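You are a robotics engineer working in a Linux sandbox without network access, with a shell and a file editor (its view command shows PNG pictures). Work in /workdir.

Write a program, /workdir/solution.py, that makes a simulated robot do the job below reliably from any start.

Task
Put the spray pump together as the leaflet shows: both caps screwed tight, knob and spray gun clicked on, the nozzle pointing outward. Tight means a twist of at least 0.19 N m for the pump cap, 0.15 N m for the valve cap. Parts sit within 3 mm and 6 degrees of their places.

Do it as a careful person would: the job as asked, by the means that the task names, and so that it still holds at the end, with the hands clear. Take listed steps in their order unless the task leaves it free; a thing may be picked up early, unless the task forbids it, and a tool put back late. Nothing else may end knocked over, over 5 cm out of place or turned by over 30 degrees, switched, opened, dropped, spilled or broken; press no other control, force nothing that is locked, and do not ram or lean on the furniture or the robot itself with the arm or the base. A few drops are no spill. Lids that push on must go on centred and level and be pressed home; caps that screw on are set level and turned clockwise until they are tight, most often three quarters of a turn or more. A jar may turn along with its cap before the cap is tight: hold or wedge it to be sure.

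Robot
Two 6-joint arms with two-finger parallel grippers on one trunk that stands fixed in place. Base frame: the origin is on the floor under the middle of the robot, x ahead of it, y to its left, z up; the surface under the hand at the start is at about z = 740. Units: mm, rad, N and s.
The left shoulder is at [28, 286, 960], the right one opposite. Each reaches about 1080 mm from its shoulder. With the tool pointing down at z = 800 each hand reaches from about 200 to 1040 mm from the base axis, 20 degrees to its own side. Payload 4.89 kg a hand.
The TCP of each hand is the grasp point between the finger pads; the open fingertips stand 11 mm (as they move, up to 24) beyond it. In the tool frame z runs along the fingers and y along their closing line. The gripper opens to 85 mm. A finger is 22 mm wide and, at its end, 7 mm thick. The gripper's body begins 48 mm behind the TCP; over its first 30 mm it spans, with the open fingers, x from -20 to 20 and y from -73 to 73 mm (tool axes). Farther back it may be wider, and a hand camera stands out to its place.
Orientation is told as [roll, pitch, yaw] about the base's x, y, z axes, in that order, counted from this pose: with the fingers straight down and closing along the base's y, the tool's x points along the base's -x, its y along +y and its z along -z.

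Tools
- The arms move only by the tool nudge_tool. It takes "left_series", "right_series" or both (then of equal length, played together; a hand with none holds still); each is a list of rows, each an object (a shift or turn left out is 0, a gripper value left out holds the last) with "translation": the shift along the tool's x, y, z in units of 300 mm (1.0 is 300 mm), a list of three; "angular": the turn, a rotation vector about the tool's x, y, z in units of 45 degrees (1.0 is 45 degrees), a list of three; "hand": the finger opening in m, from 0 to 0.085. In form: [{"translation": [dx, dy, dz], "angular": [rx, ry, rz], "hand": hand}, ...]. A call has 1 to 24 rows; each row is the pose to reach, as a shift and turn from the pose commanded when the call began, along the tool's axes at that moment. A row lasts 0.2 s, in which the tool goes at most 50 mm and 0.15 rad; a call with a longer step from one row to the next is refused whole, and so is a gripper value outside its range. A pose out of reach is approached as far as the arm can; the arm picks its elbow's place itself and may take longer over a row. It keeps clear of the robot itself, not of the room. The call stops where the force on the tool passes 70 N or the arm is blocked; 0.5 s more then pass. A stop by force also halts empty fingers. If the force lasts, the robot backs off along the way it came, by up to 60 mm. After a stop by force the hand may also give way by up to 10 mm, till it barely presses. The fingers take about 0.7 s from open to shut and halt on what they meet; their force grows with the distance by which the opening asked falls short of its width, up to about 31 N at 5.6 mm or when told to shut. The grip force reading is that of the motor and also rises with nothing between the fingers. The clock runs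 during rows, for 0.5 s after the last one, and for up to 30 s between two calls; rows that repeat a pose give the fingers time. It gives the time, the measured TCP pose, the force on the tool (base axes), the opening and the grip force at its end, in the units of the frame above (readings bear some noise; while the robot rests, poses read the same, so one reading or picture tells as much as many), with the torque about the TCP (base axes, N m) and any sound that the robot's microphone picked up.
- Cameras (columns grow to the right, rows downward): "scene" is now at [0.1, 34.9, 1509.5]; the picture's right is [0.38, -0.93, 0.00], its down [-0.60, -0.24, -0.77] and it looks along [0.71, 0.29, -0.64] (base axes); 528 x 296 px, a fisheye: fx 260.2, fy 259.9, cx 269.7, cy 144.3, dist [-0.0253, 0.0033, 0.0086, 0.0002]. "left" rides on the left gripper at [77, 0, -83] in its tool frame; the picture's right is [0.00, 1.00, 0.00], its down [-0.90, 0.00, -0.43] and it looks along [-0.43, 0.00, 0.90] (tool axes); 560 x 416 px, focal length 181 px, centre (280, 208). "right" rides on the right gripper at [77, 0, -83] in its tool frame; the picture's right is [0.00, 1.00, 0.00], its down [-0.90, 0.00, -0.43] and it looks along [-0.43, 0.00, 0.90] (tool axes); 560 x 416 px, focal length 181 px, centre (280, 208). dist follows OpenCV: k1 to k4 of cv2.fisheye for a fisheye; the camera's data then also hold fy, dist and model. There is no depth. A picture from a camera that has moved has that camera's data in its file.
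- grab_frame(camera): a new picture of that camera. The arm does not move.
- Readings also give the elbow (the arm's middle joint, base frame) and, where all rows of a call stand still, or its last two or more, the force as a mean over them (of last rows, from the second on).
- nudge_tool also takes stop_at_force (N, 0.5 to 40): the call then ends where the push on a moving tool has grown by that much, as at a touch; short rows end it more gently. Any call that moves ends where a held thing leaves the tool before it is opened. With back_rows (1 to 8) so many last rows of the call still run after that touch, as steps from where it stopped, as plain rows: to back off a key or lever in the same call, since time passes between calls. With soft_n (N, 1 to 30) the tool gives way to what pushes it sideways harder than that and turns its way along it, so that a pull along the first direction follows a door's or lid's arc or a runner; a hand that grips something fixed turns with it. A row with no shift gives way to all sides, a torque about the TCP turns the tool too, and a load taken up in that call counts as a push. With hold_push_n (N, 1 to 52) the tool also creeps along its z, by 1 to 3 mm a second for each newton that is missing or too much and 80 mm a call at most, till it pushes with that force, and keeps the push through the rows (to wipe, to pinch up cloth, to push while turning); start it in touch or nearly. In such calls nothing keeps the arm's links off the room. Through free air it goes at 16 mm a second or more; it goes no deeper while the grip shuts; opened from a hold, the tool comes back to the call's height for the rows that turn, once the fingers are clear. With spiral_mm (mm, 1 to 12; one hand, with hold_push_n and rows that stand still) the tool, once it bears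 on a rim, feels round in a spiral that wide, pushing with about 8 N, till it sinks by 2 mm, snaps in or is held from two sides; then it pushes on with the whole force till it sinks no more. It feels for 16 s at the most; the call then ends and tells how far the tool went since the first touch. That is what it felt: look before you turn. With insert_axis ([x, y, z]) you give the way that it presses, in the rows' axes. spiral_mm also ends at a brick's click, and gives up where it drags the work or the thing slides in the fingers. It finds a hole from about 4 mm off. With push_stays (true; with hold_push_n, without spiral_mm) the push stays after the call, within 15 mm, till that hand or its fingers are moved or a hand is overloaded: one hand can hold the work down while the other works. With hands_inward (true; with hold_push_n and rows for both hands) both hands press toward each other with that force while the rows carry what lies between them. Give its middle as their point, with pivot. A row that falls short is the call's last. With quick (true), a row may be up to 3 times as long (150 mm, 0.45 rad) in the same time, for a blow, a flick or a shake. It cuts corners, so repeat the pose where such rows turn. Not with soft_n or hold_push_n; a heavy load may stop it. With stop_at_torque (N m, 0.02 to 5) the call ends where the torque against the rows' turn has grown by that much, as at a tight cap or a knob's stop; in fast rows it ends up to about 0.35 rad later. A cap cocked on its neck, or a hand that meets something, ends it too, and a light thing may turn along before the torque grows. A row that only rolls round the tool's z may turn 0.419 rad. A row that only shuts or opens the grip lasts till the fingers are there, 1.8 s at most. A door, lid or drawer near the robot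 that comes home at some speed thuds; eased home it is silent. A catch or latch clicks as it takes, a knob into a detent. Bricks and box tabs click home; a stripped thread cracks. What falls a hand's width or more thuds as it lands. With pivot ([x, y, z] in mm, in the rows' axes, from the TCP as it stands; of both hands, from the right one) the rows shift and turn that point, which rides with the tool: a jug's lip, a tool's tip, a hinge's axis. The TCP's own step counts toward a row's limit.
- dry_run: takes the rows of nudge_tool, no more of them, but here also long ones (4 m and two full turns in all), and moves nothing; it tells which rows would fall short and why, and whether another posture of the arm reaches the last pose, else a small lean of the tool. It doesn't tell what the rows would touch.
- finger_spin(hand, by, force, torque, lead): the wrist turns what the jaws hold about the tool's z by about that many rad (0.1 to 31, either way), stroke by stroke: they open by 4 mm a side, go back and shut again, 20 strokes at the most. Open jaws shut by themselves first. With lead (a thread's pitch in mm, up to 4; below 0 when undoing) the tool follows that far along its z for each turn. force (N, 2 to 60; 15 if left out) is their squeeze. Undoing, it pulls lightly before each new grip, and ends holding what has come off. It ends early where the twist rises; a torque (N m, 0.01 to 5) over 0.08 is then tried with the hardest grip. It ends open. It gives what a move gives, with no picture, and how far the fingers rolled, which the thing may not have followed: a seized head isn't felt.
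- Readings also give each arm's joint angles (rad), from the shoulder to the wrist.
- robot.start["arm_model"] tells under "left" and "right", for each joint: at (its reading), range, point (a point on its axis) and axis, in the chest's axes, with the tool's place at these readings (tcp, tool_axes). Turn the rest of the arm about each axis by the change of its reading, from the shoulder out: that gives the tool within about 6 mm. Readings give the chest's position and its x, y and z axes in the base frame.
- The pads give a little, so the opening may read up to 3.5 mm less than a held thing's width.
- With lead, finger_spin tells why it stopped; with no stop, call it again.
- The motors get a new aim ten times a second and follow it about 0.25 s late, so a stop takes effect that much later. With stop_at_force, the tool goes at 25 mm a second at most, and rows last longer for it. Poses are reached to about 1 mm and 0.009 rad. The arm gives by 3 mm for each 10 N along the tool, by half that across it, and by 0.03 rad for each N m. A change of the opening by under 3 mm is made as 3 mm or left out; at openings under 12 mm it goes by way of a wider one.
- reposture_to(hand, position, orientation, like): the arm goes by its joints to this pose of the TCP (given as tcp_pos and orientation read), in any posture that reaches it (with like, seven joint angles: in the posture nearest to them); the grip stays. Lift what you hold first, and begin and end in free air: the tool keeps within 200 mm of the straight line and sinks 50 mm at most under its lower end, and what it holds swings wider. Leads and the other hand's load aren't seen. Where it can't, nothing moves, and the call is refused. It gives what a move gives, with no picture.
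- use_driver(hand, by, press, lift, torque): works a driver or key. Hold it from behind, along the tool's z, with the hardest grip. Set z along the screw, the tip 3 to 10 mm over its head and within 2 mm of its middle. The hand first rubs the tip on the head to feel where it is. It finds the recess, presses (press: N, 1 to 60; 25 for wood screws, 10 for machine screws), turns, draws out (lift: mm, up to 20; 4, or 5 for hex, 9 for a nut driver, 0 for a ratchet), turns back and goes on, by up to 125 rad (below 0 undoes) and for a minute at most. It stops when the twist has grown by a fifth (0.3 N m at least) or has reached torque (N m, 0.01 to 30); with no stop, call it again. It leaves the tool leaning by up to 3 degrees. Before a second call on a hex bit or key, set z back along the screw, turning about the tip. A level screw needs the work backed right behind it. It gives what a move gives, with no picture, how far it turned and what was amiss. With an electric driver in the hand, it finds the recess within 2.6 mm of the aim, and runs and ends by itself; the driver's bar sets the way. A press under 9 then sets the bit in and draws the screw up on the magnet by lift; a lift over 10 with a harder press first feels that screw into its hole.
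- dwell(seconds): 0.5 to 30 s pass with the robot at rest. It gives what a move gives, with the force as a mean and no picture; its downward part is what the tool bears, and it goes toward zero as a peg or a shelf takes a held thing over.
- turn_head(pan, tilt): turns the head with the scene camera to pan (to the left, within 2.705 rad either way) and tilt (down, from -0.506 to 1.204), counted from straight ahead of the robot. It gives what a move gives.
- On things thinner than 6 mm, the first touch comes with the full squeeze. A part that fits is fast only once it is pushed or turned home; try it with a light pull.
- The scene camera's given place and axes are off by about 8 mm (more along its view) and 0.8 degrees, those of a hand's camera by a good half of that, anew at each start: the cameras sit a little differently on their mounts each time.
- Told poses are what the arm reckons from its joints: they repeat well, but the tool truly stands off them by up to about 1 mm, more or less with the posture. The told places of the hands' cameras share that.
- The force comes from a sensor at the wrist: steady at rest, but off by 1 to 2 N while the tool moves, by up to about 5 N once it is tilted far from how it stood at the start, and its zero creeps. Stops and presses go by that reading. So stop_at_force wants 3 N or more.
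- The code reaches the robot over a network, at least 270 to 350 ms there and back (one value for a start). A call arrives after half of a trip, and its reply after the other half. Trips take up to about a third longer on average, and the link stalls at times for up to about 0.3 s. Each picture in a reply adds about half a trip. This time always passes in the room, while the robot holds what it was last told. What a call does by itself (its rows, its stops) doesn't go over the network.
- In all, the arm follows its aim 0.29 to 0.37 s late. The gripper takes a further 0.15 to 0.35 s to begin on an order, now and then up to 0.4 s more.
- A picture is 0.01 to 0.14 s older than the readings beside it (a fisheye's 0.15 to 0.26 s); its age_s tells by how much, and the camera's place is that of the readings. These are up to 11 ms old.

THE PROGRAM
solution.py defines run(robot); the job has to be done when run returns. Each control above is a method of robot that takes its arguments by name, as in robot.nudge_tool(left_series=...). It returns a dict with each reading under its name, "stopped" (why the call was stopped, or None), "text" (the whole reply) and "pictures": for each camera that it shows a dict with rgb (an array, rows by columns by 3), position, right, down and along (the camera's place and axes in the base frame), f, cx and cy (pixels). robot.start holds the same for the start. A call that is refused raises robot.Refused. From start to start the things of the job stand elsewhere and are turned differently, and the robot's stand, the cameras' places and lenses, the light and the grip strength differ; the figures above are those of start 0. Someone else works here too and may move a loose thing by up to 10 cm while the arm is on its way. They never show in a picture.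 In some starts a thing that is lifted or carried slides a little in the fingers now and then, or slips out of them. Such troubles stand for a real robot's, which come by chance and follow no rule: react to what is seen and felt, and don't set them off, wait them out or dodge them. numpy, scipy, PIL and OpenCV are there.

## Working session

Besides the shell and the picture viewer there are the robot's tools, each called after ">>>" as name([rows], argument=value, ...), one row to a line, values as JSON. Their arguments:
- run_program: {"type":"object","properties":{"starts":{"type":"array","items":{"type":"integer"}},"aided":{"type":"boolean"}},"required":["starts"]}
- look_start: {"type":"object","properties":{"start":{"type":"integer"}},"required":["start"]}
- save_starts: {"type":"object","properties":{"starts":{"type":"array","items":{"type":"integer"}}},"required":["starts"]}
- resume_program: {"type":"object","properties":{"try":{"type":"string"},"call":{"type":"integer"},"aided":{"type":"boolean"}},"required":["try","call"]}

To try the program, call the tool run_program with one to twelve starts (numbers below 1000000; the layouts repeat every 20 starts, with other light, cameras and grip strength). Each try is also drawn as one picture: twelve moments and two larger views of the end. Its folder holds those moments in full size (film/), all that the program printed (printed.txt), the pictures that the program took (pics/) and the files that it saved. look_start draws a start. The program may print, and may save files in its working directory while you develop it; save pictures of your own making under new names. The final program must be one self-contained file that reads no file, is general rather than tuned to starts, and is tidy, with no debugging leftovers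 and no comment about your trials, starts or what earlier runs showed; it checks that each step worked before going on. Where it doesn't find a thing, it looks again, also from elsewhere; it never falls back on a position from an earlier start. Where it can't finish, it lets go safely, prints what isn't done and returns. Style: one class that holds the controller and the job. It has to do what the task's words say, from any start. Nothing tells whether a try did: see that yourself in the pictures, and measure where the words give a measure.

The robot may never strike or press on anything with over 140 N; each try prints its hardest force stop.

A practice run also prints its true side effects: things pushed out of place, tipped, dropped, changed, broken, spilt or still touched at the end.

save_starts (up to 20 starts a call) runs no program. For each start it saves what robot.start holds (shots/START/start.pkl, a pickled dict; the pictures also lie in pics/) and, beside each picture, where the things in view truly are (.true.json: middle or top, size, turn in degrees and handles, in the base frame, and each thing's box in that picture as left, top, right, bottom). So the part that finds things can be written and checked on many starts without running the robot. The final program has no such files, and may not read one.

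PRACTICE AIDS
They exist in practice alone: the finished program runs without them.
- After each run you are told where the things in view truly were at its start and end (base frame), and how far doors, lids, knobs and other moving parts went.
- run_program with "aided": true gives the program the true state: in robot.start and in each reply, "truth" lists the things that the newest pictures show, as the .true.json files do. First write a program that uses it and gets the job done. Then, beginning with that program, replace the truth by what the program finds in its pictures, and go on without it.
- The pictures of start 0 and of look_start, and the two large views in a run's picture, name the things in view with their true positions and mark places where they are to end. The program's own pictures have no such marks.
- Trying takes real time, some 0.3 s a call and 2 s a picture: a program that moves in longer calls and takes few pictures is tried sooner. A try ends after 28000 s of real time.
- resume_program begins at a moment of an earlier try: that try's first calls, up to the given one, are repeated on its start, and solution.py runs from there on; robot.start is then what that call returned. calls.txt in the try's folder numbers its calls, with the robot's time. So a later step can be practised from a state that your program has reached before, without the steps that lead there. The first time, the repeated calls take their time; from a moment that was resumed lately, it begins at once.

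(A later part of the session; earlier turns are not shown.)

```bash
cd /workdir && cat src/40_parts.py
```

```text
    # ---------------------------------------------------------------- finding the parts

    def balance_white(self, views):
        spots = self.place(self.tank, [(x, y, TANK_HEIGHT) for x in (-34, 34) for y in (-55, -35, 35, 55)])
        samples = []
        for view in views:
            pixels = self.project(view, spots)
            seen = self.in_picture(view, pixels) & np.isinf(self.obstruction(view, self.rays(view, pixels), tank=False))
            samples.append(self.sample(cv2.blur(view.rgb, (5, 5)), pixels[None])[0][seen])
        self.white[views[0].hand] = np.log(np.mean(np.vstack(samples), 0) + 6)

    def coarse_rays(self, view):
        """Rays through the middles of the picture's 2 x 2 blocks, and the shape of that grid."""
        pixels = np.moveaxis(np.mgrid[:view.rgb.shape[0]:2, :view.rgb.shape[1]:2][::-1], 0, -1) + 0.5
        return self.rays(view, pixels.reshape(-1, 2)), pixels.shape[:2]

    def shades(self, view):
        """How much each pixel looks like each material, from 0 to 1."""
        if view.shades is None:
            log = np.log(cv2.GaussianBlur(view.rgb, (0, 0), 0.7) + 6) - self.white[view.hand]
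            redness, yellowness, light = log[..., 0] - log[..., 1], log[..., 1] - log[..., 2], log.mean(2)
            pixels = np.moveaxis(np.mgrid[:light.shape[0], :light.shape[1]][::-1], 0, -1)
            ground = self.local(self.tank, self.on_plane(view, pixels, self.tank[2, 3]))[..., :2]
            on_board = ((ground > BOARD[0] + 6) & (ground < BOARD[1] - 6)).all(-1)

            def ramp(value, low, high):
                return np.clip((value - low) / (high - low), 0, 1).astype(np.float32)

            warmth = redness + yellowness
            cool = ramp(warmth, 0.25, 0.12)
            neutral = np.where(on_board, cool, ramp(cv2.blur(warmth, (3, 3)), 0.04, 0))
            dark = np.maximum(cool * ramp(light, -0.55, -0.85), ramp(light, -1.7, -2.1))
            golden = ramp(redness, 0.8, 0.6)
            grey, brass = np.maximum(neutral, dark), golden * ramp(yellowness, 0.2, 0.4)
            glint = ramp(cv2.morphologyEx(view.log.mean(2), cv2.MORPH_TOPHAT, np.ones((15, 15))), 0.25, 0.5)
            view.shades = {"red": ramp(redness, 0.4, 0.7), "yellow": golden * ramp(yellowness, 0.35, 0.55),
                           "white": neutral * ramp(light, -1.4, -0.9), "blue": ramp(warmth, -0.1, -0.35),
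                           "grey": grey, "brass": brass, "steel": np.maximum(grey, glint * (1 - brass))}
        return view.shades

    def likeness(self, view, solids, others, slack=0, shades=None):
        """How well the colours of solids fill their outline and end there, at the best shift within slack pixels."""
        shades, eye = shades or self.shades(view), view.camera[:3, 3]
        rims = self.project(view, self.skin(solids, 200))
        low, high = np.maximum(rims.min(0) - 7, -60), np.minimum(rims.max(0) + 7, np.add(view.rgb.shape[1::-1], 60))
        if (high - low).min() < 12:
            return Record(score=0.0, shift=np.zeros(2), weight=0.0, share=0.0)
        step = max(1.0, np.sqrt(np.prod(high - low) / 1600))
        (columns, rows), spare = ((high - low) / step).astype(int) + 1, int(np.ceil(slack / step))
        window = low + step * np.moveaxis(np.mgrid[-spare:rows + spare, -spare:columns + spare][::-1], 0, -1)
        pixels = window[spare:spare + rows, spare:spare + columns]
        rays = self.rays(view, pixels.reshape(-1, 2))
        depth, material = (a.reshape(rows, columns) for a in self.cast(solids, eye, rays))
        cover = np.where(self.in_picture(view, pixels, 0), self.obstruction(view, rays, others).reshape(rows, -1), 0)
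        body = np.isfinite(depth)
        seen = body & (cover > depth) & (material != "any")
        if seen.sum() < 8:
            return Record(score=0.0, shift=np.zeros(2), weight=0.0, share=0.0)
        gaps = {m: cv2.distanceTransform(np.uint8(material != m), cv2.DIST_L2, 3) * step for m in set(material[seen])}
        gap = cv2.distanceTransform(np.uint8(~body), cv2.DIST_L2, 3) * step
        ground = self.local(self.tank, self.on_plane(view, pixels, self.tank[2, 3]))[..., :2]
        on_table = ((ground > BOARD[0] - (45, 120)) & (ground < BOARD[1] + (45, 120))).all(-1)
        ring = (gap > 1.6) & (gap < 3.6 + step) & np.isinf(cover) & on_table
        total = 0
        for m, to_material in gaps.items():
            kernel = (seen & (material == m)) / seen.sum() - (ring & (to_material <= gap)) / (ring.sum() + 10)
            total += cv2.matchTemplate(self.sample(shades[m], window), np.float32(kernel), cv2.TM_CCORR)
        _, score, _, best = cv2.minMaxLoc(total)
        share = seen.sum() / body.sum()
        return Record(score=score, shift=(np.array(best) - spare) * step, share=share,
                      weight=share * np.sqrt(seen.sum()) * step)

    def agreement(self, name, pose, views, others, slack=1):
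        """Mean likeness over views, and the largest share of the part that one of them shows."""
        found = [self.likeness(view, self.solids(name, pose), others, slack) for view in views]
        return (sum(f.score * f.weight for f in found) / (sum(f.weight for f in found) + 0.5),
                max(f.share for f in found))

    def surroundings(self, name=None):
        """Everything of known place but the named part."""
        return (self.fixtures(HOLDERS, self.tank) + self.fixed_solids(self.tank)
                + [s for n, pose in self.loose.items() if n != name for s in self.solids(n, pose)])

    def seat(self, name):
        """Where a part belongs; the spray gun's nozzle points away from the pump."""
        part = PARTS[name]
        return self.tank @ self.frame((*NECKS[part.neck], part.seat), self.turn(Z, -90))

    def ground(self, points):
        """Height of the table or the board under points."""
        xy = self.local(self.tank, points)[..., :2]
        return self.tank[2, 3] - BOARD_THICKNESS * ~((xy > BOARD[0]) & (xy < BOARD[1])).all(-1)

    def rest_on_ray(self, name, rotation, view, pixel, level):
        """A part so turned, with its middle seen at a pixel, at rest on the ground (level 0) or on the tank."""
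        skin = (self.skin(self.solids(name, np.eye(4)), 8) - PARTS[name].length / 2 * Z) @ rotation.T
        height = self.tank[2, 3] + level - skin[:, 2].min()
        for _ in range(0 if level else 2):
            height = (self.ground(self.on_plane(view, pixel, height) + skin) - skin[:, 2]).max()
        return self.frame(self.on_plane(view, pixel, height) - rotation[:, 2] * PARTS[name].length / 2, rotation)

    def middle(self, name, pose):
        return self.place(pose, PARTS[name].length / 2 * Z)

    def alike(self, name, a, b, shift, degrees):
        """Whether two poses of a part differ by less than a shift of its middle and a tilt of its axis."""
        return (np.linalg.norm(self.middle(name, a) - self.middle(name, b)) < shift
                and self.angle(a[:3, 2], b[:3, 2]) < degrees)

    def attitudes(self, name):
        """Batches of rotations in which a part may rest, the likeliest first."""
        def batch(tilts, step, spin=0):
            return [self.turn(Z, heading) @ self.turn(X, tilt) @ self.turn(Z, spin)
                    for tilt in tilts for heading in range(0, 360, step)]

        if name == "spray gun":
            return [batch([90], 15, -12) + batch([90], 15, 192), batch([0], 15)]
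        lying = batch([PARTS[name].lying], 15 if PARTS[name].length < 99 else 8)
        return [batch([0, 180], 360), lying, batch([15, 30], 45) + batch([60, 120, 155], 30)]

    def blobs(self, name, view, others):
        """Patches of a part's colours that nothing known explains, and the shades with known things blanked."""
        rays, grid = self.coarse_rays(view)
        eye, size = view.camera[:3, 3], view.rgb.shape[1::-1]

        def clear_of(distances):
            return 1 - cv2.dilate(cv2.resize(np.float32(np.isfinite(distances).reshape(grid)), size), np.ones((3, 3)))

        free = clear_of(self.obstruction(view, rays, others, tank=False))
        off_tank = clear_of(self.cast_boxes(self.tank, self.tank_boxes(5) + self.block_boxes(), eye, rays))
        shades = {m: shade * free * (1 if m in ("red", "yellow") else off_tank)
                  for m, shade in self.shades(view).items()}
        own = np.max([shades[m] for m in PARTS[name].colours], 0)
        patches = cv2.morphologyEx(np.uint8(own > 0.5), cv2.MORPH_CLOSE, np.ones((3, 3)))
        _, _, stats, centres = cv2.connectedComponentsWithStats(patches)
        found = []
        for (_, _, width, height, count), pixel in zip(stats[1:], centres[1:]):
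            spot = self.on_plane(view, pixel, self.tank[2, 3] + min(PARTS[name].length / 2, 30))
            ratio = count * (np.linalg.norm(spot - eye) / view.f) ** 2 / PARTS[name].area
            xy = self.local(self.tank, spot)[:2]
            if 0.12 < ratio < 8 and count > 8 and ((xy > SEARCH_AREA[0]) & (xy < SEARCH_AREA[1])).all():
                found.append(Record(view=view, shades=shades, pixel=pixel, slack=min(max(width, height) / 2, 45) + 3,
                                    rank=abs(np.log(ratio)) + np.linalg.norm(spot - eye) / 300))
        return found

    def search(self, name, views, thorough, last=None):
        """The pose in which a part best explains the views, with its merit; last is where it was before."""
        part, others = PARTS[name], self.surroundings(name)
        guesses = [] if last is None else [last, self.flipped(name, last)]
        if hasattr(part, "holder"):
            guesses.append(self.tank @ self.frame((*HOLDERS[part.holder], 0)))
        if name == self.next_part():
            guesses.append(self.shifted(self.seat(name), (part.touch - part.seat) * Z * (name != "gasket")))
        best, blobs = Record(pose=None, merit=0.0), None
        for rotations in [None] + self.attitudes(name)[:None if thorough else 1]:
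            if rotations:
                if blobs is None:
                    blobs = sorted((b for v in views for b in self.blobs(name, v, others)), key=lambda b: b.rank)[:8]
                guesses = [pose for blob in blobs for pose in self.guesses(name, blob, rotations, others)]
            guesses.sort(key=lambda p: self.oddness(name, p) - self.agreement(name, p, views, others, 2)[0])
            for pose in guesses[:4]:
                found = self.refine(name, pose, views, others)
                best = found if found.merit > best.merit + 0.01 else best
            if best.merit > (CERTAIN if thorough else SURE):
                break
        if thorough and best.merit > 0:
            found = self.refine(name, self.flipped(name, best.pose), views, others)
            best = found if found.merit > best.merit + 0.03 else best
        return best

    def flipped(self, name, pose):
        """A pose turned end for end."""
        return self.swung(pose, self.turn(pose[:3, 0] if abs(pose[2, 2]) > 0.5 else Z, 180), self.middle(name, pose))

    def hollowness(self, name, pose, views):
        """How well a cap's ends agree with a pose, from -1 to 1: the open one is dark within its rim."""
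        if not hasattr(PARTS[name], "tight"):
            return 0.0
        around = np.linspace(0, 2 * np.pi, 24, endpoint=False)
        circle, bore, votes = np.c_[np.cos(around), np.sin(around), 0 * around], OUTLINES[name][2][0], []
        for view, (height, facing) in product(views, ((0, -1), (PARTS[name].length, 1))):
            eye = self.local(pose, view.camera[:3, 3]) - height * Z
            rings = self.project(view, self.place(pose, [r * circle + height * Z for r in (bore + 1.4, bore - 3)]))
            if facing * self.unit(eye)[2] > 0.45 and self.in_picture(view, rings).all():
                rim, within = self.sample(view.log, rings).mean(2)
                votes.append(-facing * np.clip((np.median(rim - within) - 0.25) / 0.15, -1, 1))
        return float(np.mean(votes)) if votes else 0.0

    def oddness(self, name, pose):
        """How unlikely it is, from 0 to 1, that a part has come to rest in a pose."""
        points, middle = self.skin(self.solids(name, pose), 6), self.middle(name, pose)
        xy = self.local(self.tank, middle)[:2]
        if not ((xy > SEARCH_AREA[0]) & (xy < SEARCH_AREA[1])).all():
            return 1.0
        off_seat = middle - self.middle(name, self.seat(name))
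        if name in self.felt and np.linalg.norm(off_seat) < 12 and off_seat[2] < abs(self.felt[name]) - 4:
            return 1.0
        known = [s for n, own in self.loose.items() if n != name and self.is_known(n) for s in self.solids(n, own)]
        if self.within(known, points).mean() > 0.2:
            return 1.0
        odd = 0.08 * sum(n == name and np.linalg.norm(spot - middle) < 25 for n, spot in self.misses)
        tilt = self.angle(pose[:3, 2], Z)
        if tilt < 3 or tilt > 177 or abs(tilt - PARTS[name].lying) < 7:
            return odd + (0.0 if tilt < 3 or name == "spray gun" else 0.05)
        propped = np.ptp(self.ground(points)) > 0 or cKDTree(self.scenery(name)).query(points)[0].min() < 5
        return odd + (0.1 if propped else 0.3)

    def guesses(self, name, blob, rotations, others):
        """The few poses among the rotations that best explain one blob."""
        view, rated = blob.view, []
        over = self.local(self.tank, self.on_plane(view, blob.pixel, self.tank[2, 3] + NECK_HEIGHT))[:2]
        levels = (0, TANK_HEIGHT, NECK_HEIGHT) if (abs(over) < TANK_HALF).all() else (0,)
        for level, rotation in product(levels, rotations):
            pose = self.rest_on_ray(name, rotation, view, blob.pixel, level)
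            found = self.likeness(view, self.solids(name, pose), others, blob.slack, blob.shades)
            rated.append((found.score * min(found.share / 0.4, 1), rotation, blob.pixel + found.shift, level))
        poses = []
        for score, rotation, pixel, level in sorted(rated, key=lambda r: -r[0])[:3]:
            if score > 0.3:
                pose = self.rest_on_ray(name, rotation, view, pixel, level)
                pixel = pixel + self.likeness(view, self.solids(name, pose), others, 5).shift
                poses.append(self.rest_on_ray(name, rotation, view, pixel, level))
        return poses

    def best_views(self, name, pose, views, others):
        """The three views that show the most of a part."""
        shown = [(self.likeness(view, self.solids(name, pose), others), view) for view in views]
        return [view for seen, view in sorted(shown, key=lambda s: -s[0].weight)[:3] if seen.share > 0.15]

    def refine(self, name, pose, views, others):
        """Fits a resting part to the edges in the views, and rates the result by edges and colours."""
        views = self.best_views(name, pose, views, others)
        if not views:
            return Record(pose=pose, merit=0.0, colour=0.0, support=0.0, views=[])
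        axis = pose[:3, 2]
        across = X if abs(axis[2]) > 0.99 else self.unit(np.cross(Z, axis))
        if abs(axis[2]) > 0.998:
            sway = 1.5 if name == "suction tube" else 0
            spread = (8, 8, 0.3, sway, sway, 10)
        elif abs(axis[2]) < 0.2:
            spread = (8, 8, 1.5, 3, 8, 10)
        else:
            spread = (8, 8, 3, 8, 8, 10)
        pose, support = self.fit(lambda p: self.solids(name, p), pose, views, spread,
                                 np.array([across, np.cross(Z, across), Z]).T, self.middle(name, pose), others)
        colour, share = self.agreement(name, pose, views, others, 0)
        weight = getattr(PARTS[name], "by_colour", 0.5)
        merit = (max(colour, 0) ** weight * support ** (1 - weight) * min(share / 0.7, 1) - self.oddness(name, pose)
                 + 0.35 * min(self.hollowness(name, pose, views), 0))
        return Record(pose=pose, merit=merit, colour=colour, support=support, views=views)

    def next_part(self):
        return next((name for name in PARTS if name not in self.fitted), None)

    def has_left(self, name, views):
        """Whether views from near by show that a part is no longer where it was."""
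        pose, others = self.loose[name], self.surroundings(name)
        views = [view for view in views if np.linalg.norm((pose - view.tool)[:2, 3]) < 230]
        if not views:
            return False
        score, share = self.agreement(name, pose, views, others, 3)
        if share < 0.5 or score > 0.4:
            return False
        found = self.refine(name, pose, views, others)
        return found.colour < 0.15 or found.support < 0.5 or np.linalg.norm((found.pose - pose)[:3, 3]) > 6

    def review(self, views, wanted):
        """Checks the remembered places of parts against new views, and looks for those that are missing."""
        names = [n for n in SEARCH_ORDER if n not in self.fitted and not (self.held and self.held.name == n)]
        gone = {name for name in names if self.is_known(name) and self.has_left(name, views)}
        last = {name: self.loose.pop(name) for name in names if name in gone or name in self.doubtful}
        self.disturbed.update(last)
        for least in (SURE, FOUND):
            for name in (n for n in names if n not in self.loose):
                thorough = name in gone or name in wanted and (name in last or least == FOUND)
                found = self.search(name, views, thorough, last.get(name))
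                if found.merit > least:
                    self.loose[name], self.sightings[name] = found.pose, found.views
                    self.doubtful.discard(name)
        for name in set(last) - set(self.loose):
            self.loose[name] = last[name]
            self.doubtful.add(name)

    def look_from(self, hand, x, y):
        """A view from over a spot of the tank's frame, or from as near to it as the arm reaches."""
        tools = [self.upright_tool(self.place(self.tank, (x - back, y, 250))) for back in range(0, 200, 20)]
        self.travel(hand, next((tool for tool in tools if self.arm(hand, tool).reaches), self.parking(hand)), 85)
        return self.look(hand)

    def survey(self, wanted, views=()):
        """Looks over the board from more and more places until the wanted parts are found."""
        views = list(views)
        for spots in SURVEY_SPOTS:
            for hand in sorted(HANDS, key=lambda h: h != self.active_hand()):
                self.park(OTHER[hand])
                views += [self.look_from(hand, x, y * SIDE[hand]) for x, y in spots]
            if self.leaflet is None:
                self.find_leaflet(views)
            self.review(views, wanted)
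            if all(self.is_known(name) for name in wanted):
                return
            views = []

    def is_known(self, name):
        return name in self.loose and name not in self.doubtful

    def distrust(self, name):
        """Has a part looked for again, with less faith in the place where it was thought to be."""
        self.doubtful.add(name)
        self.misses.append((name, self.middle(name, self.loose[name])))
```

```bash
cd /workdir && cat src/50_motion.py
```

```text
    # ---------------------------------------------------------------- moving

    def call(self, control, **arguments):
        reply = getattr(self.robot, control)(**arguments)
        self.readings.update(reply)
        self.tool = {hand: self.read_tool(hand) for hand in HANDS}
        self.clicked |= any(line.startswith("heard") and ("snap" in line or "click" in line)
                            for line in reply["text"].splitlines())
        return reply

    def read_tool(self, hand):
        axes = Rotation.from_euler("xyz", self.readings[f"{hand}_orientation"]).as_matrix()
        return self.frame(self.readings[f"{hand}_tcp_pos"], axes @ FINGERS_DOWN)

    def opening(self, hand):
        return self.readings[f"{hand}_grip_width"]

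    def nudge(self, hand, rows, **options):
        return self.call("nudge_tool", **{f"{hand}_series": rows}, **options)

    def set_opening(self, hand, opening):
        self.nudge(hand, [{"hand": min(opening, 85) / 1000}])

    def arm(self, hand, tool):
        """The arm's posture at a tool pose: the tool's lean (a rotation vector) and yaw, the wrist's twist,
        the middles of the wrist's three housings, and whether the arm reaches that far."""
        axis = tool[:3, 2]
        lean = self.unit(np.cross(-Z, axis)) * self.angle(-Z, axis)
        upright = self.turn(-lean, 1) @ tool[:3, :3]
        shoulder, wrist = np.array([60, 420 * SIDE[hand], 960]), tool[:3, 3] - 242 * axis
        x, y, _ = wrist - shoulder
        pan = np.degrees(np.arctan2(y, x) + SIDE[hand] * np.arcsin(min(134 / np.hypot(x, y), 1)))
        twist = (np.degrees(np.arctan2(-upright[0, 1], upright[1, 1])) - pan + 180) % 360 - 180
        normal = self.turn(Z, pan) @ Y
        housing = wrist + 100 * self.unit(np.cross(normal, axis))
        forearm = housing + 127 * SIDE[hand] * normal
        return Record(lean=lean, yaw=pan + twist, twist=twist, housings=np.array([wrist, housing, forearm]),
                      reaches=170 < np.linalg.norm(forearm - shoulder) < 795 and abs(twist) < 160)

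    def path(self, hand, start, goal, stride, swing=7.5):
        """Poses along a straight move; the wrist turns the way that keeps it within its range."""
        a, b = self.arm(hand, start), self.arm(hand, goal)
        turning = np.hypot(np.linalg.norm(b.lean - a.lean), b.yaw - a.yaw)
        turning *= 1 + np.linalg.norm([a.lean, b.lean]) / 400
        count = int(max(np.linalg.norm((goal - start)[:3, 3]) / stride, turning / swing)) + 1
        return [self.frame(start[:3, 3] + u * (goal - start)[:3, 3],
                           self.turn(a.lean + u * (b.lean - a.lean), 1) @ self.turn(Z, a.yaw + u * (b.yaw - a.yaw))
                           @ FINGERS_DOWN) for u in np.r_[np.arange(1, count), count - 0.3, count] / count]

    def move(self, hand, goal, stride=45, opening=None, rest=0, **options):
        """Moves in a straight line and tells why it stopped short, if it did."""
        if self.angle(goal[:3, 2], -Z) > 20 and self.wrist_room(hand, goal, self.scenery()) < -5:
            raise RuntimeError("the wrist has no room")
        start = self.tool[hand]
        poses = self.path(hand, start, goal, stride) + [goal] * rest
        for leg in np.array_split(np.array(poses), (len(poses) - 1) // 23 + 1):
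            steps = np.linalg.inv(start) @ leg
            rows = [{"translation": (step[:3, 3] / 300).tolist(),
                     "angular": (Rotation.from_matrix(step[:3, :3]).as_rotvec(degrees=True) / 45).tolist()}
                    for step in steps]
            if opening is not None and abs(min(opening, 85) - self.opening(hand)) > 1:
                rows[0]["hand"] = min(opening, 85) / 1000
            stopped, start = self.nudge(hand, rows, **options)["stopped"], leg[-1]
            self.check_held()
            if stopped:
                return stopped
        return None

    def go(self, hand, goal, opening=None, stride=45):
        """A move through free air that has to arrive; a hand that carries something goes gently."""
        if self.held and self.held.hand == hand:
            stride = min(stride, CARRY_STRIDE)
        for _ in range(3):
            stopped = self.move(hand, goal, stride, opening)
            if stopped and "held thing" not in stopped:
                break
            error = np.linalg.inv(goal) @ self.tool[hand]
            if np.linalg.norm(error[:3, 3]) < 4 and Rotation.from_matrix(error[:3, :3]).magnitude() < 0.04:
                return
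        raise RuntimeError(f"the {hand} hand did not get where it was sent")

    def feel(self, hand, goal, force=5, stride=5):
        """A slow move that ends at a touch; tells whether there was one."""
        stopped = self.move(hand, goal, stride, stop_at_force=force)
        if stopped and "held thing" in stopped:
            stopped = self.move(hand, goal, stride, stop_at_force=force)
        return bool(stopped)

    def aim(self, hand, goal, point):
        """Brings a point that rides with the tool (given in its axes) exactly to where the goal has it."""
        for _ in range(3):
            self.move(hand, goal, 12, rest=2)
            if np.linalg.norm((self.place(goal, point) - self.place(self.tool[hand], point))[:2]) < 0.35:
                return

    def press(self, hand, force, **options):
        """Pushes straight down with a force, then takes the load off; returns the tool's pose under load."""
        self.nudge(hand, [{}] * 4, hold_push_n=force, insert_axis=(-self.tool[hand][2, :3]).tolist(), **options)
        self.check_held()
        loaded, push = self.tool[hand], self.readings[f"{hand}_wrist_force"][2]
        self.move(hand, self.shifted(loaded, 0.48 * max(push - 2, 0) * Z), 6)
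        return loaded

    def feel_rise(self, hand, spot, opening, yaw):
        """How far a level face stands above a spot, felt with the fingertips; -12 where they meet nothing."""
        level = self.upright_tool(spot + self.fingertip(opening) * Z, yaw)
        self.go(hand, self.shifted(level, 35 * Z), opening)
        self.go(hand, self.shifted(level, 16 * Z), opening, 8)
        self.feel(hand, self.shifted(level, -12 * Z), 4, 2.5)
        return self.tool[hand][2, 3] - level[2, 3]

    def check_held(self):
        if self.held and self.opening(self.held.hand) < max(self.held.width - 5, 0.45 * self.held.width):
            self.loose[self.held.name] = self.fallen_pose()
            self.doubtful.add(self.held.name)
            self.held = None
            raise RuntimeError("it slipped out of the fingers")

    def fallen_pose(self):
        x, y, _ = self.place(self.tool[self.held.hand], self.held.pose[:3, 3])
        return self.frame((x, y, self.tank[2, 3]))

    # ---------------------------------------------------------------- keeping clear

    def scenery(self, name=None):
        """Points on everything that stands on the table, the named part apart."""
        points = [self.box_skin(self.tank, self.tank_boxes(1) + self.block_boxes(), 6),
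                  self.skin(self.surroundings(name), 5)]
        if self.leaflet is not None:
            points.append(self.box_skin(self.leaflet, LEAFLET_BOX, 13))
        return np.vstack(points)

    def obstacles(self, hand, name=None):
        """Points on everything that a hand may not touch: the scenery and the other hand."""
        other = self.box_skin(self.tool[OTHER[hand]], self.hand_boxes(self.opening(OTHER[hand])), 9)
        return np.vstack([self.scenery(name), other])

    def gap(self, tool, boxes, points):
        """The least distance, up to 25, between boxes that ride with the tool and points."""
        points = self.local(tool, points)
        points = points[((points > boxes[:, 0].min(0) - 25) & (points < boxes[:, 1].max(0) + 25)).all(1)]
        outside = np.maximum(np.maximum(boxes[:, :1] - points, points - boxes[:, 1:]), 0)
        return float(np.sqrt((outside ** 2).sum(2).min(initial=625)))

    def wrist_room(self, hand, tool, points):
        low = points[points[:, 2] < self.tank[2, 3] + 262]
        return min(np.linalg.norm(low - housing, axis=1).min() for housing in self.arm(hand, tool).housings) - 62

    def room(self, hand, tool, boxes, points):
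        """The room that is left around the hand and the wrist."""
        return min(self.gap(tool, boxes, points), self.wrist_room(hand, tool, points))

    def clearance(self, hand, tool, boxes, points):
        """The room at a pose; below zero where the arm does not reach it."""
        return self.room(hand, tool, boxes, points) if self.arm(hand, tool).reaches else -1.0

    def lowest(self, tool, boxes):
        """Height of the lowest corner of boxes that ride with the tool."""
        return tool[2, 3] + (boxes * tool[2, :3]).min(1).sum(1).min()

    def bulk(self, hand, opening=None):
        """Boxes around the hand and what it carries."""
        boxes = np.vstack([self.hand_boxes(w) for w in {self.opening(hand), min(opening or self.opening(hand), 85)}])
        if self.held and self.held.hand == hand:
            skin = self.skin(self.solids(self.held.name, self.held.pose), 200)
            boxes = np.vstack([boxes, [(skin.min(0), skin.max(0))]])
        return boxes

    def raised(self, tool, boxes, height):
        """A pose lifted, where needed, until its lowest point is that high over the board."""
        return self.shifted(tool, max(self.tank[2, 3] + height - self.lowest(tool, boxes), 0) * Z)

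    def crossing(self, hand, start, goal, boxes, points):
        """Two poses, lifted so high that the way between them is clear; what is carried stays as low as it can."""
        least = CARRY_HEIGHT if self.held and self.held.hand == hand else CLEAR_HEIGHT
        for height in range(least, 330, 15):
            up, over = self.raised(start, boxes, height), self.raised(goal, boxes, height)
            margin = np.clip(self.room(hand, up, boxes, points) - 1, 4, 12)
            floor = self.tank[2, 3] + least - 8
            if all(self.lowest(pose, boxes) > floor and self.room(hand, pose, boxes, points) > margin
                   for pose in [up] + self.path(hand, up, over, 20, 10)):
                break
        return up, over

    def travel(self, hand, goal, opening=None, down=True):
        """Up, across over everything, and down."""
        start = self.tool[hand]
        up, over = self.crossing(hand, start, goal, self.bulk(hand, opening), self.obstacles(hand))
        if up[2, 3] > start[2, 3] + 3:
            self.go(hand, up, stride=30)
        if over[2, 3] < goal[2, 3] + 3:
            self.go(hand, goal, opening)
        else:
            self.go(hand, over, opening)
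            if down:
                self.go(hand, goal, opening, 25)

    def parking(self, hand):
        return self.upright_tool(self.place(self.tank, (-40, 400 * SIDE[hand], 340)))

    def park(self, hand):
        if np.linalg.norm((self.tool[hand] - self.parking(hand))[:3, 3]) > 30:
            self.travel(hand, self.parking(hand), 85)

    def active_hand(self):
        return max(HANDS, key=lambda hand: np.linalg.norm((self.tool[hand] - self.parking(hand))[:3, 3]))
```

```bash
cd /workdir && cat src/60_grasp.py
```

```text
    # ---------------------------------------------------------------- grasping

    def grip(self, name, end, lean, spin, side=1, higher=0):
        """A grip on a part's top or foot that leans from its axis about the closing line, in the part's frame."""
        width, tips, offset = getattr(PARTS[name], end)
        rotation = self.turn(Z, spin) @ (FINGERS_DOWN if end == "top" else np.eye(3)) @ self.turn(Y, lean)
        bite = min(max(width / 2 - 2.5, 3), 12) if abs(lean) > 45 else 7
        back = higher + bite * np.cos(np.radians(lean)) + 11 * abs(np.sin(np.radians(lean)))
        pinch = (tips + (back if end == "top" else -back)) * Z
        position = pinch + rotation @ (0, side * offset, bite - self.fingertip(width))
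        return Record(end=end, lean=lean, width=width, offset=side * offset, tool=self.frame(position, rotation))

    def approach_boxes(self, width, opening):
        """What the hand sweeps as it comes in along its axis and shuts."""
        boxes = np.vstack([self.hand_boxes(min(opening, 85)), self.hand_boxes(width)[:8]])
        boxes[:, 0, 2] = -290
        return boxes

    def fouls(self, name, grip):
        """Whether the hand would meet the spray gun's nozzle or, in a makeshift grip, more of a part than it should."""
        body, *nozzle = self.solids(name, np.eye(4))
        if nozzle and self.gap(grip.tool, self.hand_boxes(grip.width + 18), self.skin(nozzle, 4)) < 2:
            return True
        if grip.end or grip.offset:
            return False
        return self.gap(grip.tool, self.hand_boxes(grip.width + 3), self.skin([body], 6)) == 0

    def grasp_options(self, name, pose, fine):
        """Grips that come at a resting part from above and serve to fit it, each with a measure of its awkwardness."""
        part = PARTS[name]
        leans = {sign * lean for sign in (1, -1) for lean in ((0, 6, 12, 18, 25, 32) if fine else (0, 12, 25))}
        rises = {0, np.clip(part.length - part.top[1] - 7, 0, 9)} if fine else {0}
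        ways = ([("top", lean, rise) for lean in leans for rise in rises]
                + [("foot", sign * lean, 0) for sign in (1, -1) for lean in (90, 78, 65, 30)])
        for (end, lean, rise), spin, side in product(ways, self.spins(pose, 5 if fine else 15), self.sides(name)):
            slant = abs(lean) if end == "top" else 120 - abs(lean)
            yield 0.2 * rise + 0.2 * slant, self.grip(name, end, lean, spin, side, rise)

    def makeshift_options(self, name, pose):
        """Grips that only serve to bring a part into the open: from any side, off its middle or by its two ends."""
        part, leans = PARTS[name], range(-36, 37, 12) if name == "gasket" else range(-132, 133, 12)
        places = [("foot", shift) for shift in ((0, -22, 22, 36) if part.length > 99 else (0, 6))]
        places += [("top", 0)] if name != "barrel" else []
        for (end, shift), lean, spin, side in product(places, leans, self.spins(pose, 10), self.sides(name)):
            grip = self.grip(name, end, lean, spin, side, shift)
            grip.end = None
            yield 22 + 0.05 * abs(shift), grip
        depth = {"gasket": -15, "pump cap": -14}.get(name, 3)
        for spin, flip in product(self.spins(pose, 6) if part.length < 70 else (), (90, -90)):
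            rotation = self.turn(Z, spin) @ self.turn(X, flip)
            tool = self.frame(part.length / 2 * Z + rotation[:, 2] * (depth - self.fingertip(part.length)), rotation)
            yield 22, Record(end=None, lean=0, width=part.length, offset=0, tool=tool)

    @staticmethod
    def spins(pose, step):
        """Turns about a part's axis, beginning with one that lays the closing line level."""
        level = pose[2, :3] if abs(pose[2, 2]) < 0.998 else pose[0, :3]
        return np.degrees(np.arctan2(level[1], level[0])) + np.arange(0, 360, step)

    @staticmethod
    def sides(name):
        """The gasket is taken by its wall, with either finger inside."""
        return (1, -1) if name == "gasket" else (1,)

    def from_above(self, name, pose, options):
        """The grips that keep the tool steep enough, the handiest first."""
        kept = []
        for effort, grip in options:
            tool = pose @ grip.tool
            tilt, skew = self.angle(-Z, tool[:3, 2]), abs(90 - self.angle(Z, tool[:3, 1]))
            if tilt < 37 and not self.fouls(name, grip):
                kept.append((effort + 0.15 * tilt + 0.1 * skew, grip))
        return sorted(kept, key=lambda option: option[0])

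    def hand_for(self, pose):
        """The hand on a pose's side of the tank; the other one is moved out of its way."""
        hand = "left" if self.local(self.tank, pose[:3, 3])[1] > 0 else "right"
        self.park(OTHER[hand])
        return hand

    def sunk(self, tool, boxes):
        """How far the fingers must be raised to stay off the ground."""
        corners = self.box_skin(tool, boxes[::4], 1e3)
        return (self.ground(corners) + 1.2 - corners[:, 2]).max()

    def plan_grasp(self, name, shunned):
        """The hand, grip and opening that leave the most room, with the least lean; None if there is no room."""
        pose = self.loose[name]
        hand, best = self.hand_for(pose), Record(cost=np.inf, room=0)
        points = self.obstacles(hand, name)
        points = points[np.linalg.norm(points - pose[:3, 3], axis=1) < 450]
        for options in (self.grasp_options(name, pose, False), self.grasp_options(name, pose, True),
                        self.makeshift_options(name, pose)):
            for effort, grip in self.from_above(name, pose, options):
                level = pose @ grip.tool
                effort += (0.012 * abs(self.arm(hand, level).twist)
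                           + 6 * sum(np.abs(level[:3, :3] - old[:3, :3]).max() < 0.4 for old in shunned))
                for spare in () if effort - 20 > best.cost else (16,) if name == "gasket" else (20, 10):
                    sunk = max(self.sunk(level, self.hand_boxes(w)[:8]) for w in (grip.width, grip.width + spare))
                    if sunk > 3:
                        continue
                    tool = self.shifted(level, max(sunk, 0) * Z)
                    boxes = self.approach_boxes(grip.width, grip.width + spare)
                    room = self.clearance(hand, tool, boxes, points)
                    for up in (30, 60, 90, 120) if room > 1 and self.angle(-Z, tool[:3, 2]) > 3 else ():
                        room = min(room, self.clearance(hand, self.shifted(tool, up * Z), boxes, points))
                    cost = effort + 3 * (spare == 10) - 0.5 * min(room, 10) - 3 * min(room, 5)
                    if room > 1 and cost < best.cost:
                        best = Record(cost=cost, hand=hand, grip=grip, own=np.linalg.inv(pose) @ tool, room=room,
                                      opening=grip.width + spare, boxes=boxes)
            if best.room > 4:
                break
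        return best if np.isfinite(best.cost) else None

    def plan_shove(self, name, hand):
        """Where shut fingertips can come down beside a part, and the way in which they can push it into the open."""
        solids, points = self.solids(name, self.loose[name]), self.obstacles(hand, name)
        skin, boxes = self.skin(solids, 4), self.approach_boxes(0, 0)
        low, middle = skin[:, 2].min(), skin.mean(0)
        points = points[np.linalg.norm(points - middle, axis=1) < 450]
        around, best = points[points[:, 2] > low + 3], Record(merit=-np.inf)
        for heading in range(0, 360, 15):
            way, aside = self.turn(Z, heading).T[:2]
            blocked = [self.within(solids, around - step * way).sum() for step in range(0, 33, 4)]
            if max(blocked) > blocked[0] + 2:
                continue
            gain = min(cKDTree(around).query(skin + 32 * way)[0].min(), 25) + 4 * way @ self.tank[:3, 0]
            for height, offset, yaw, lean in product({low + 3, middle[2] - 2}, (0, 8, -8), range(0, 360, 90),
                                                     (0, 20, -20)):
                merit = gain - 0.1 * abs(lean) - 0.3 * abs(offset)
                if merit + 12 < best.merit:
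                    continue
                rotation = self.turn(Z, heading + yaw) @ self.turn(Y, lean) @ FINGERS_DOWN
                tips = np.r_[middle[:2], height + 0.2 * abs(lean)] + offset * aside
                tool = self.frame(tips - self.fingertip(0) * rotation[:, 2], rotation)
                while self.gap(tool, boxes, skin) < 3:
                    tool = self.shifted(tool, -4 * way)
                room = min(self.clearance(hand, self.shifted(tool, shift), boxes, points)
                           for shift in (0 * way, 18 * way, 36 * way, 50 * Z, 100 * Z))
                merit += 2 * min(room, 6)
                if room > 1.5 and merit > best.merit and self.sunk(tool, self.hand_boxes(0)[:8]) < 1:
                    best = Record(merit=merit, tool=tool, way=way)
        if np.isinf(best.merit) or name in self.engaged:
            raise RuntimeError("there is no room to grasp it")
        return best

    def shove(self, name):
        """Pushes a part that cannot be grasped where it lies a little way aside."""
        hand = self.hand_for(self.loose[name])
        self.distrust(name)
        plan = self.plan_shove(name, hand)
        self.travel(hand, self.raised(plan.tool, self.hand_boxes(0), CLEAR_HEIGHT), 0)
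        self.go(hand, self.shifted(plan.tool, 25 * Z), stride=20)
        if not self.feel(hand, plan.tool, 4):
            self.feel(hand, self.shifted(plan.tool, 36 * plan.way), 6, 3)
        self.go(hand, self.shifted(self.tool[hand], 40 * Z - 3 * plan.way), stride=12)

    def stands_still(self, name, plan, views):
        """Looks again on the way to a part and sharpens its pose; false if the plan no longer holds."""
        before = self.loose[name]
        self.review(views[-1:], [name])
        if self.loose[name] is not before or not self.is_known(name):
            return False
        others = self.surroundings(name)
        self.sightings[name] = self.sightings.get(name, [])[-4:] + views[-1:]
        found = self.refine(name, before, views, others)
        if found.merit < (CERTAIN if name in self.disturbed else SURE):
            found = self.search(name, self.sightings[name], True, before)
            found = self.refine(name, before if found.pose is None else found.pose, views, others)
        if found.merit < FOUND - 0.05:
            if len(views) > 1:
                self.distrust(name)
            return len(views) == 1
        self.loose[name] = found.pose
        change = np.linalg.inv(before) @ found.pose
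        turned = Rotation.from_matrix(change[:3, :3]).magnitude()
        return (np.linalg.norm(change[:3, 3]) < 8 and turned < 0.2
                and self.clearance(plan.hand, found.pose @ plan.own, plan.boxes, self.obstacles(plan.hand, name))
                > min(plan.room, 4) - 1.5)

    def is_home(self, name, pose):
        """Whether a part sits in or on its neck, fastened or not."""
        own, part = np.linalg.inv(self.seat(name)) @ pose, PARTS[name]
        x, y, top = self.place(own, part.length * Z)
        return (np.hypot(x, y) < 3.5 and -3 < top - part.length < 3 + part.touch - part.seat
                and self.angle(own[:3, 2], Z) < 5)

    def nozzle_error(self, name, pose):
        """Degrees by which the spray gun's nozzle is turned from pointing outward; zero for the round parts."""
        own = np.linalg.inv(self.seat(name)) @ pose
        return np.degrees(np.arctan2(own[1, 0], own[0, 0])) if name == "spray gun" else 0.0

    def pick(self, name):
        """Finds a part and grasps it; leaves it if it turns out to sit in its place and needs no push."""
        shunned = []
        for _ in range(2 * ATTEMPTS):
            if not self.is_known(name):
                self.recall(name)
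            pose = self.loose[name]
            if self.is_home(name, pose) and name not in self.felt and (
                    not hasattr(PARTS[name], "clicks")
                    or self.clicked and abs(self.nozzle_error(name, pose)) < NOZZLE_SLACK):
                return
            plan = self.plan_grasp(name, shunned) if len(shunned) < 3 else None
            if plan is None:
                shunned = []
                self.shove(name)
                continue
            hand = plan.hand
            reach = self.local(plan.own, self.skin(self.solids(name, np.eye(4)), 200))[:, 2].min()
            back = self.frame((reach - self.fingertip(plan.opening) - 12) * Z)
            self.travel(hand, self.raised(pose @ plan.own @ back, plan.boxes, CLEAR_HEIGHT + 25), plan.opening)
            views = [self.look(hand)]
            if not self.stands_still(name, plan, views):
                continue
            self.go(hand, self.loose[name] @ plan.own @ back, plan.opening, 20)
            views.append(self.look(hand))
            if not self.stands_still(name, plan, views):
                continue
            goal = self.loose[name] @ plan.own
            self.move(hand, goal @ back, 12, rest=1)
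            self.feel(hand, goal, 4)
            arrived = np.linalg.norm((self.tool[hand] - goal)[:3, 3]) < 2.5
            if arrived and not self.has_left(name, [self.look(hand)]):
                self.set_opening(hand, 0)
                if abs(self.opening(hand) - plan.grip.width) < 4:
                    self.take(name, hand, plan.grip, self.loose.pop(name))
                    if plan.grip.end:
                        return
                    self.set_down()
                    continue
                self.set_opening(hand, plan.opening)
                self.distrust(name)
            shunned.append(goal)
            self.sightings.pop(name, None)
            self.go(hand, goal @ back, stride=12)
        raise RuntimeError("it could not be grasped")

    def recall(self, name):
        """Looks for a part around the place where it was last known, then everywhere."""
        views = []
        if name in self.loose:
            hand, (x, y, _) = self.hand_for(self.loose[name]), self.local(self.tank, self.loose[name][:3, 3])
            views = [self.look_from(hand, np.clip(x + dx, -110, 130), y + dy * SIDE[hand])
                     for dx, dy in ((0, 50), (90, -30))]
            self.review(views, [name])
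        if not self.is_known(name):
            self.survey([name], views)
        if not self.is_known(name):
            self.misses.clear()
            raise RuntimeError("it was not found")

    def take(self, name, hand, grip, pose):
        """Notes a part as held: shutting has centred it between the pads and squared it to them."""
        own = np.linalg.inv(self.tool[hand]) @ pose
        if grip.end:
            pinch = self.place(own, self.place(grip.tool, (0, -grip.offset, self.fingertip(grip.width) - 7)) * Z)
            own = self.swung(own, self.align(own[:3, 2], self.unit(own[:3, 2] * (1, 0, 1))), pinch)
            own = self.shifted(own, (-grip.offset - pinch[1]) * Y)
        self.held = Record(name=name, hand=hand, end=grip.end, pose=own, width=self.opening(hand),
                           upward=Z if grip.end == "top" else pose[2, :3])
        self.felt.pop(name, None)
        self.sightings.pop(name, None)
        self.disturbed.add(name)

    def measure_held(self, views, doubt=False):
        """Fits the held part's pose in the fingers; tells whether it has slid or swung.

        It is expected to slide out along the fingers; other slips are looked for in doubt or where nothing fits."""
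        held, tool, view = self.held, self.tool[self.held.hand], views[0]
        pivot, pose = self.place(tool, (0, 0, self.fingertip(held.width) - 7)), tool @ held.pose
        sway, spin = (6, 1) if held.end == "foot" else (2 if held.name == "gasket" else 0.6, 6)

        def fitted(start, unlikely, across=0.4):
            found, support = self.fit(lambda p: self.solids(held.name, p), start, views,
                                      (across, 0.7, 1.2, sway, 0.5, spin), tool[:3, :3], pivot)
            colour = self.likeness(view, self.solids(held.name, found), ()).score
            return Record(pose=found, merit=support + 0.4 * colour - unlikely)

        trials = [fitted(self.shifted(pose, z * tool[:3, 2]), 0.06 * (z > 0) + 0.01 * z) for z in (0, 4, 8)]
        points, _, normals = self.contour(view, self.solids(held.name, pose))
        if len(points) > 10 and (doubt or max(trial.merit for trial in trials) < 0.6):
            slips = np.array(list(product(np.arange(-9, 9.1, 1.5), np.arange(-9, 16, 1.5), np.arange(-30, 31, 2.5))))
            turns = Rotation.from_rotvec(slips[:, 2:] * tool[:3, 1], degrees=True).as_matrix()
            shifts = slips[:, :1] * tool[:3, 0] + slips[:, 1:2] * tool[:3, 2]
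            moved = (points[::2] - pivot) @ turns.transpose(0, 2, 1) + (pivot + shifts)[:, None]
            unlikely = 0.1 + 0.004 * np.abs(slips[:, 2]) + 0.004 * np.linalg.norm(shifts, axis=1)
            merit = self.edge_merit(view, self.project(view, moved), normals[::2]) - unlikely
            trials += [fitted(self.shifted(self.swung(pose, turns[k], pivot), shifts[k]), unlikely[k], 1.2)
                       for k in np.argsort(-merit)[:15:3]]
        best = max(trials, key=lambda trial: trial.merit)
        held.pose = np.linalg.inv(tool) @ best.pose
        return best is not trials[0]

    # ---------------------------------------------------------------- passing a part from hand to hand

    def plan_handover(self):
        """Where the hands meet, leaning toward each other, so that the free one can grip the part's top."""
        name, giver = self.held.name, self.held.hand
        taker, own = OTHER[giver], np.linalg.inv(self.held.pose)
        giving = self.box_skin(own, self.hand_boxes(self.opening(giver)), 4)
        points = self.obstacles(giver)
        points = points[points[:, 2] < self.tank[2, 3] + 262]
        here = self.local(self.tank, self.tool[giver][:3, 3])
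        spots = [self.place(self.tank, (-30, np.sign(here[1]) * y, z)) for z in (110, 150, 190) for y in (230, 290)]
        closing = np.degrees(np.arctan2(own[1, 1], own[0, 1])) - 90
        best = Record(cost=np.inf)
        for lean, spin, side, higher in product((0, -25, 25), closing + np.arange(0, 360, 15),
                                                self.sides(name), (0, 2, 4, 6, 9)):
            grip = self.grip(name, "top", lean, spin, side, higher)
            apart = self.angle(own[:3, 2], grip.tool[:3, 2])
            boxes = self.approach_boxes(grip.width, grip.width + 16)
            effort = 0.2 * abs(lean) + 0.6 * higher + 4 * abs(own[:3, 1] @ grip.tool[:3, 1]) + 0.1 * max(apart - 90, 0)
            if (effort > best.cost or apart > 135 or PARTS[name].top[1] + higher > PARTS[name].length - 4
                    or self.fouls(name, grip) or self.gap(grip.tool, boxes, giving) < 2.5):
                continue
            down, across = self.unit(own[:3, 2] + grip.tool[:3, 2]), self.unit(own[:3, 2] - grip.tool[:3, 2])
            for (rank, spot), azimuth in product(enumerate(spots), (0, 20, -20)):
                toward = self.turn(Z, azimuth) @ Y * -SIDE[giver]
                rotation = np.array([-Z, toward, np.cross(-Z, toward)]).T @ [down, across, np.cross(down, across)]
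                pose = self.frame(spot - rotation @ own[:3, 3], rotation)
                twists = [abs(self.arm(h, pose @ t).twist) for h, t in ((giver, own), (taker, grip.tool))]
                cost = effort + 0.3 * rank + 0.03 * abs(azimuth) + 0.004 * sum(twists)
                if cost < best.cost and all(self.clearance(h, pose @ t @ self.frame(-back * Z), b, points) > 20
                                            for h, t, b in ((giver, own, self.bulk(giver)), (taker, grip.tool, boxes))
                                            for back in (0, 45, 90)):
                    best = Record(cost=cost, pose=pose, grip=grip)
        if np.isinf(best.cost):
            raise RuntimeError("the other hand has no room to take it")
        return best

    def offer(self):
        """Holds a part out to the other hand; returns the grip for that hand and the holding hand's view."""
        name, giver = self.held.name, self.held.hand
        self.park(OTHER[giver])
        for _ in range(4):
            plan, planned = self.plan_handover(), self.held.pose
            self.travel(giver, plan.pose @ np.linalg.inv(planned))
            view = self.look(giver)
            self.measure_held([view])
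            if self.alike(name, self.held.pose, planned, 3, 4):
                return plan.grip, view
        raise RuntimeError("it keeps sliding in the fingers")

    def hand_over(self):
        """Passes a part that is held by its foot to the other hand, which grips its top."""
        name, giver = self.held.name, self.held.hand
        taker, back = OTHER[giver], self.frame((PARTS[name].top[1] - PARTS[name].length - 16) * Z)
        for _ in range(4):
            grip, view = self.offer()
            offered = self.tool[giver] @ self.held.pose
            away = offered @ grip.tool @ back @ self.frame(-70 * Z)
            self.travel(taker, away, grip.width + 16)
            self.go(taker, offered @ grip.tool @ back, stride=15)
            views = [self.look(taker), view]
            self.measure_held(views, True)
            pose = self.tool[giver] @ self.held.pose
            pose = self.fit(lambda p: self.solids(name, p), pose, views[:1], (1.5, 1.5, 1, 1.5, 1.5, 3),
                            pose[:3, :3], self.middle(name, pose), reaches=(5, 3, 2, 1.5, 1.2))[0]
            if self.alike(name, pose, offered, 7, 7):
                self.move(taker, pose @ grip.tool @ back, 12, rest=1)
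                self.feel(taker, pose @ grip.tool, 4)
                if np.linalg.norm((self.tool[taker] - pose @ grip.tool)[:3, 3]) < 3:
                    self.set_opening(taker, 0)
                    if abs(self.opening(taker) - grip.width) < 4:
                        break
                    self.set_opening(taker, grip.width + 16)
                self.go(taker, pose @ grip.tool @ back, stride=15)
            self.go(taker, away, stride=15)
        else:
            raise RuntimeError("the other hand missed it")
        self.take(name, taker, grip, pose)
        self.set_opening(giver, self.opening(giver) + 16)
        self.go(giver, self.tool[giver] @ self.frame(-90 * Z), stride=15)
        self.park(giver)
```

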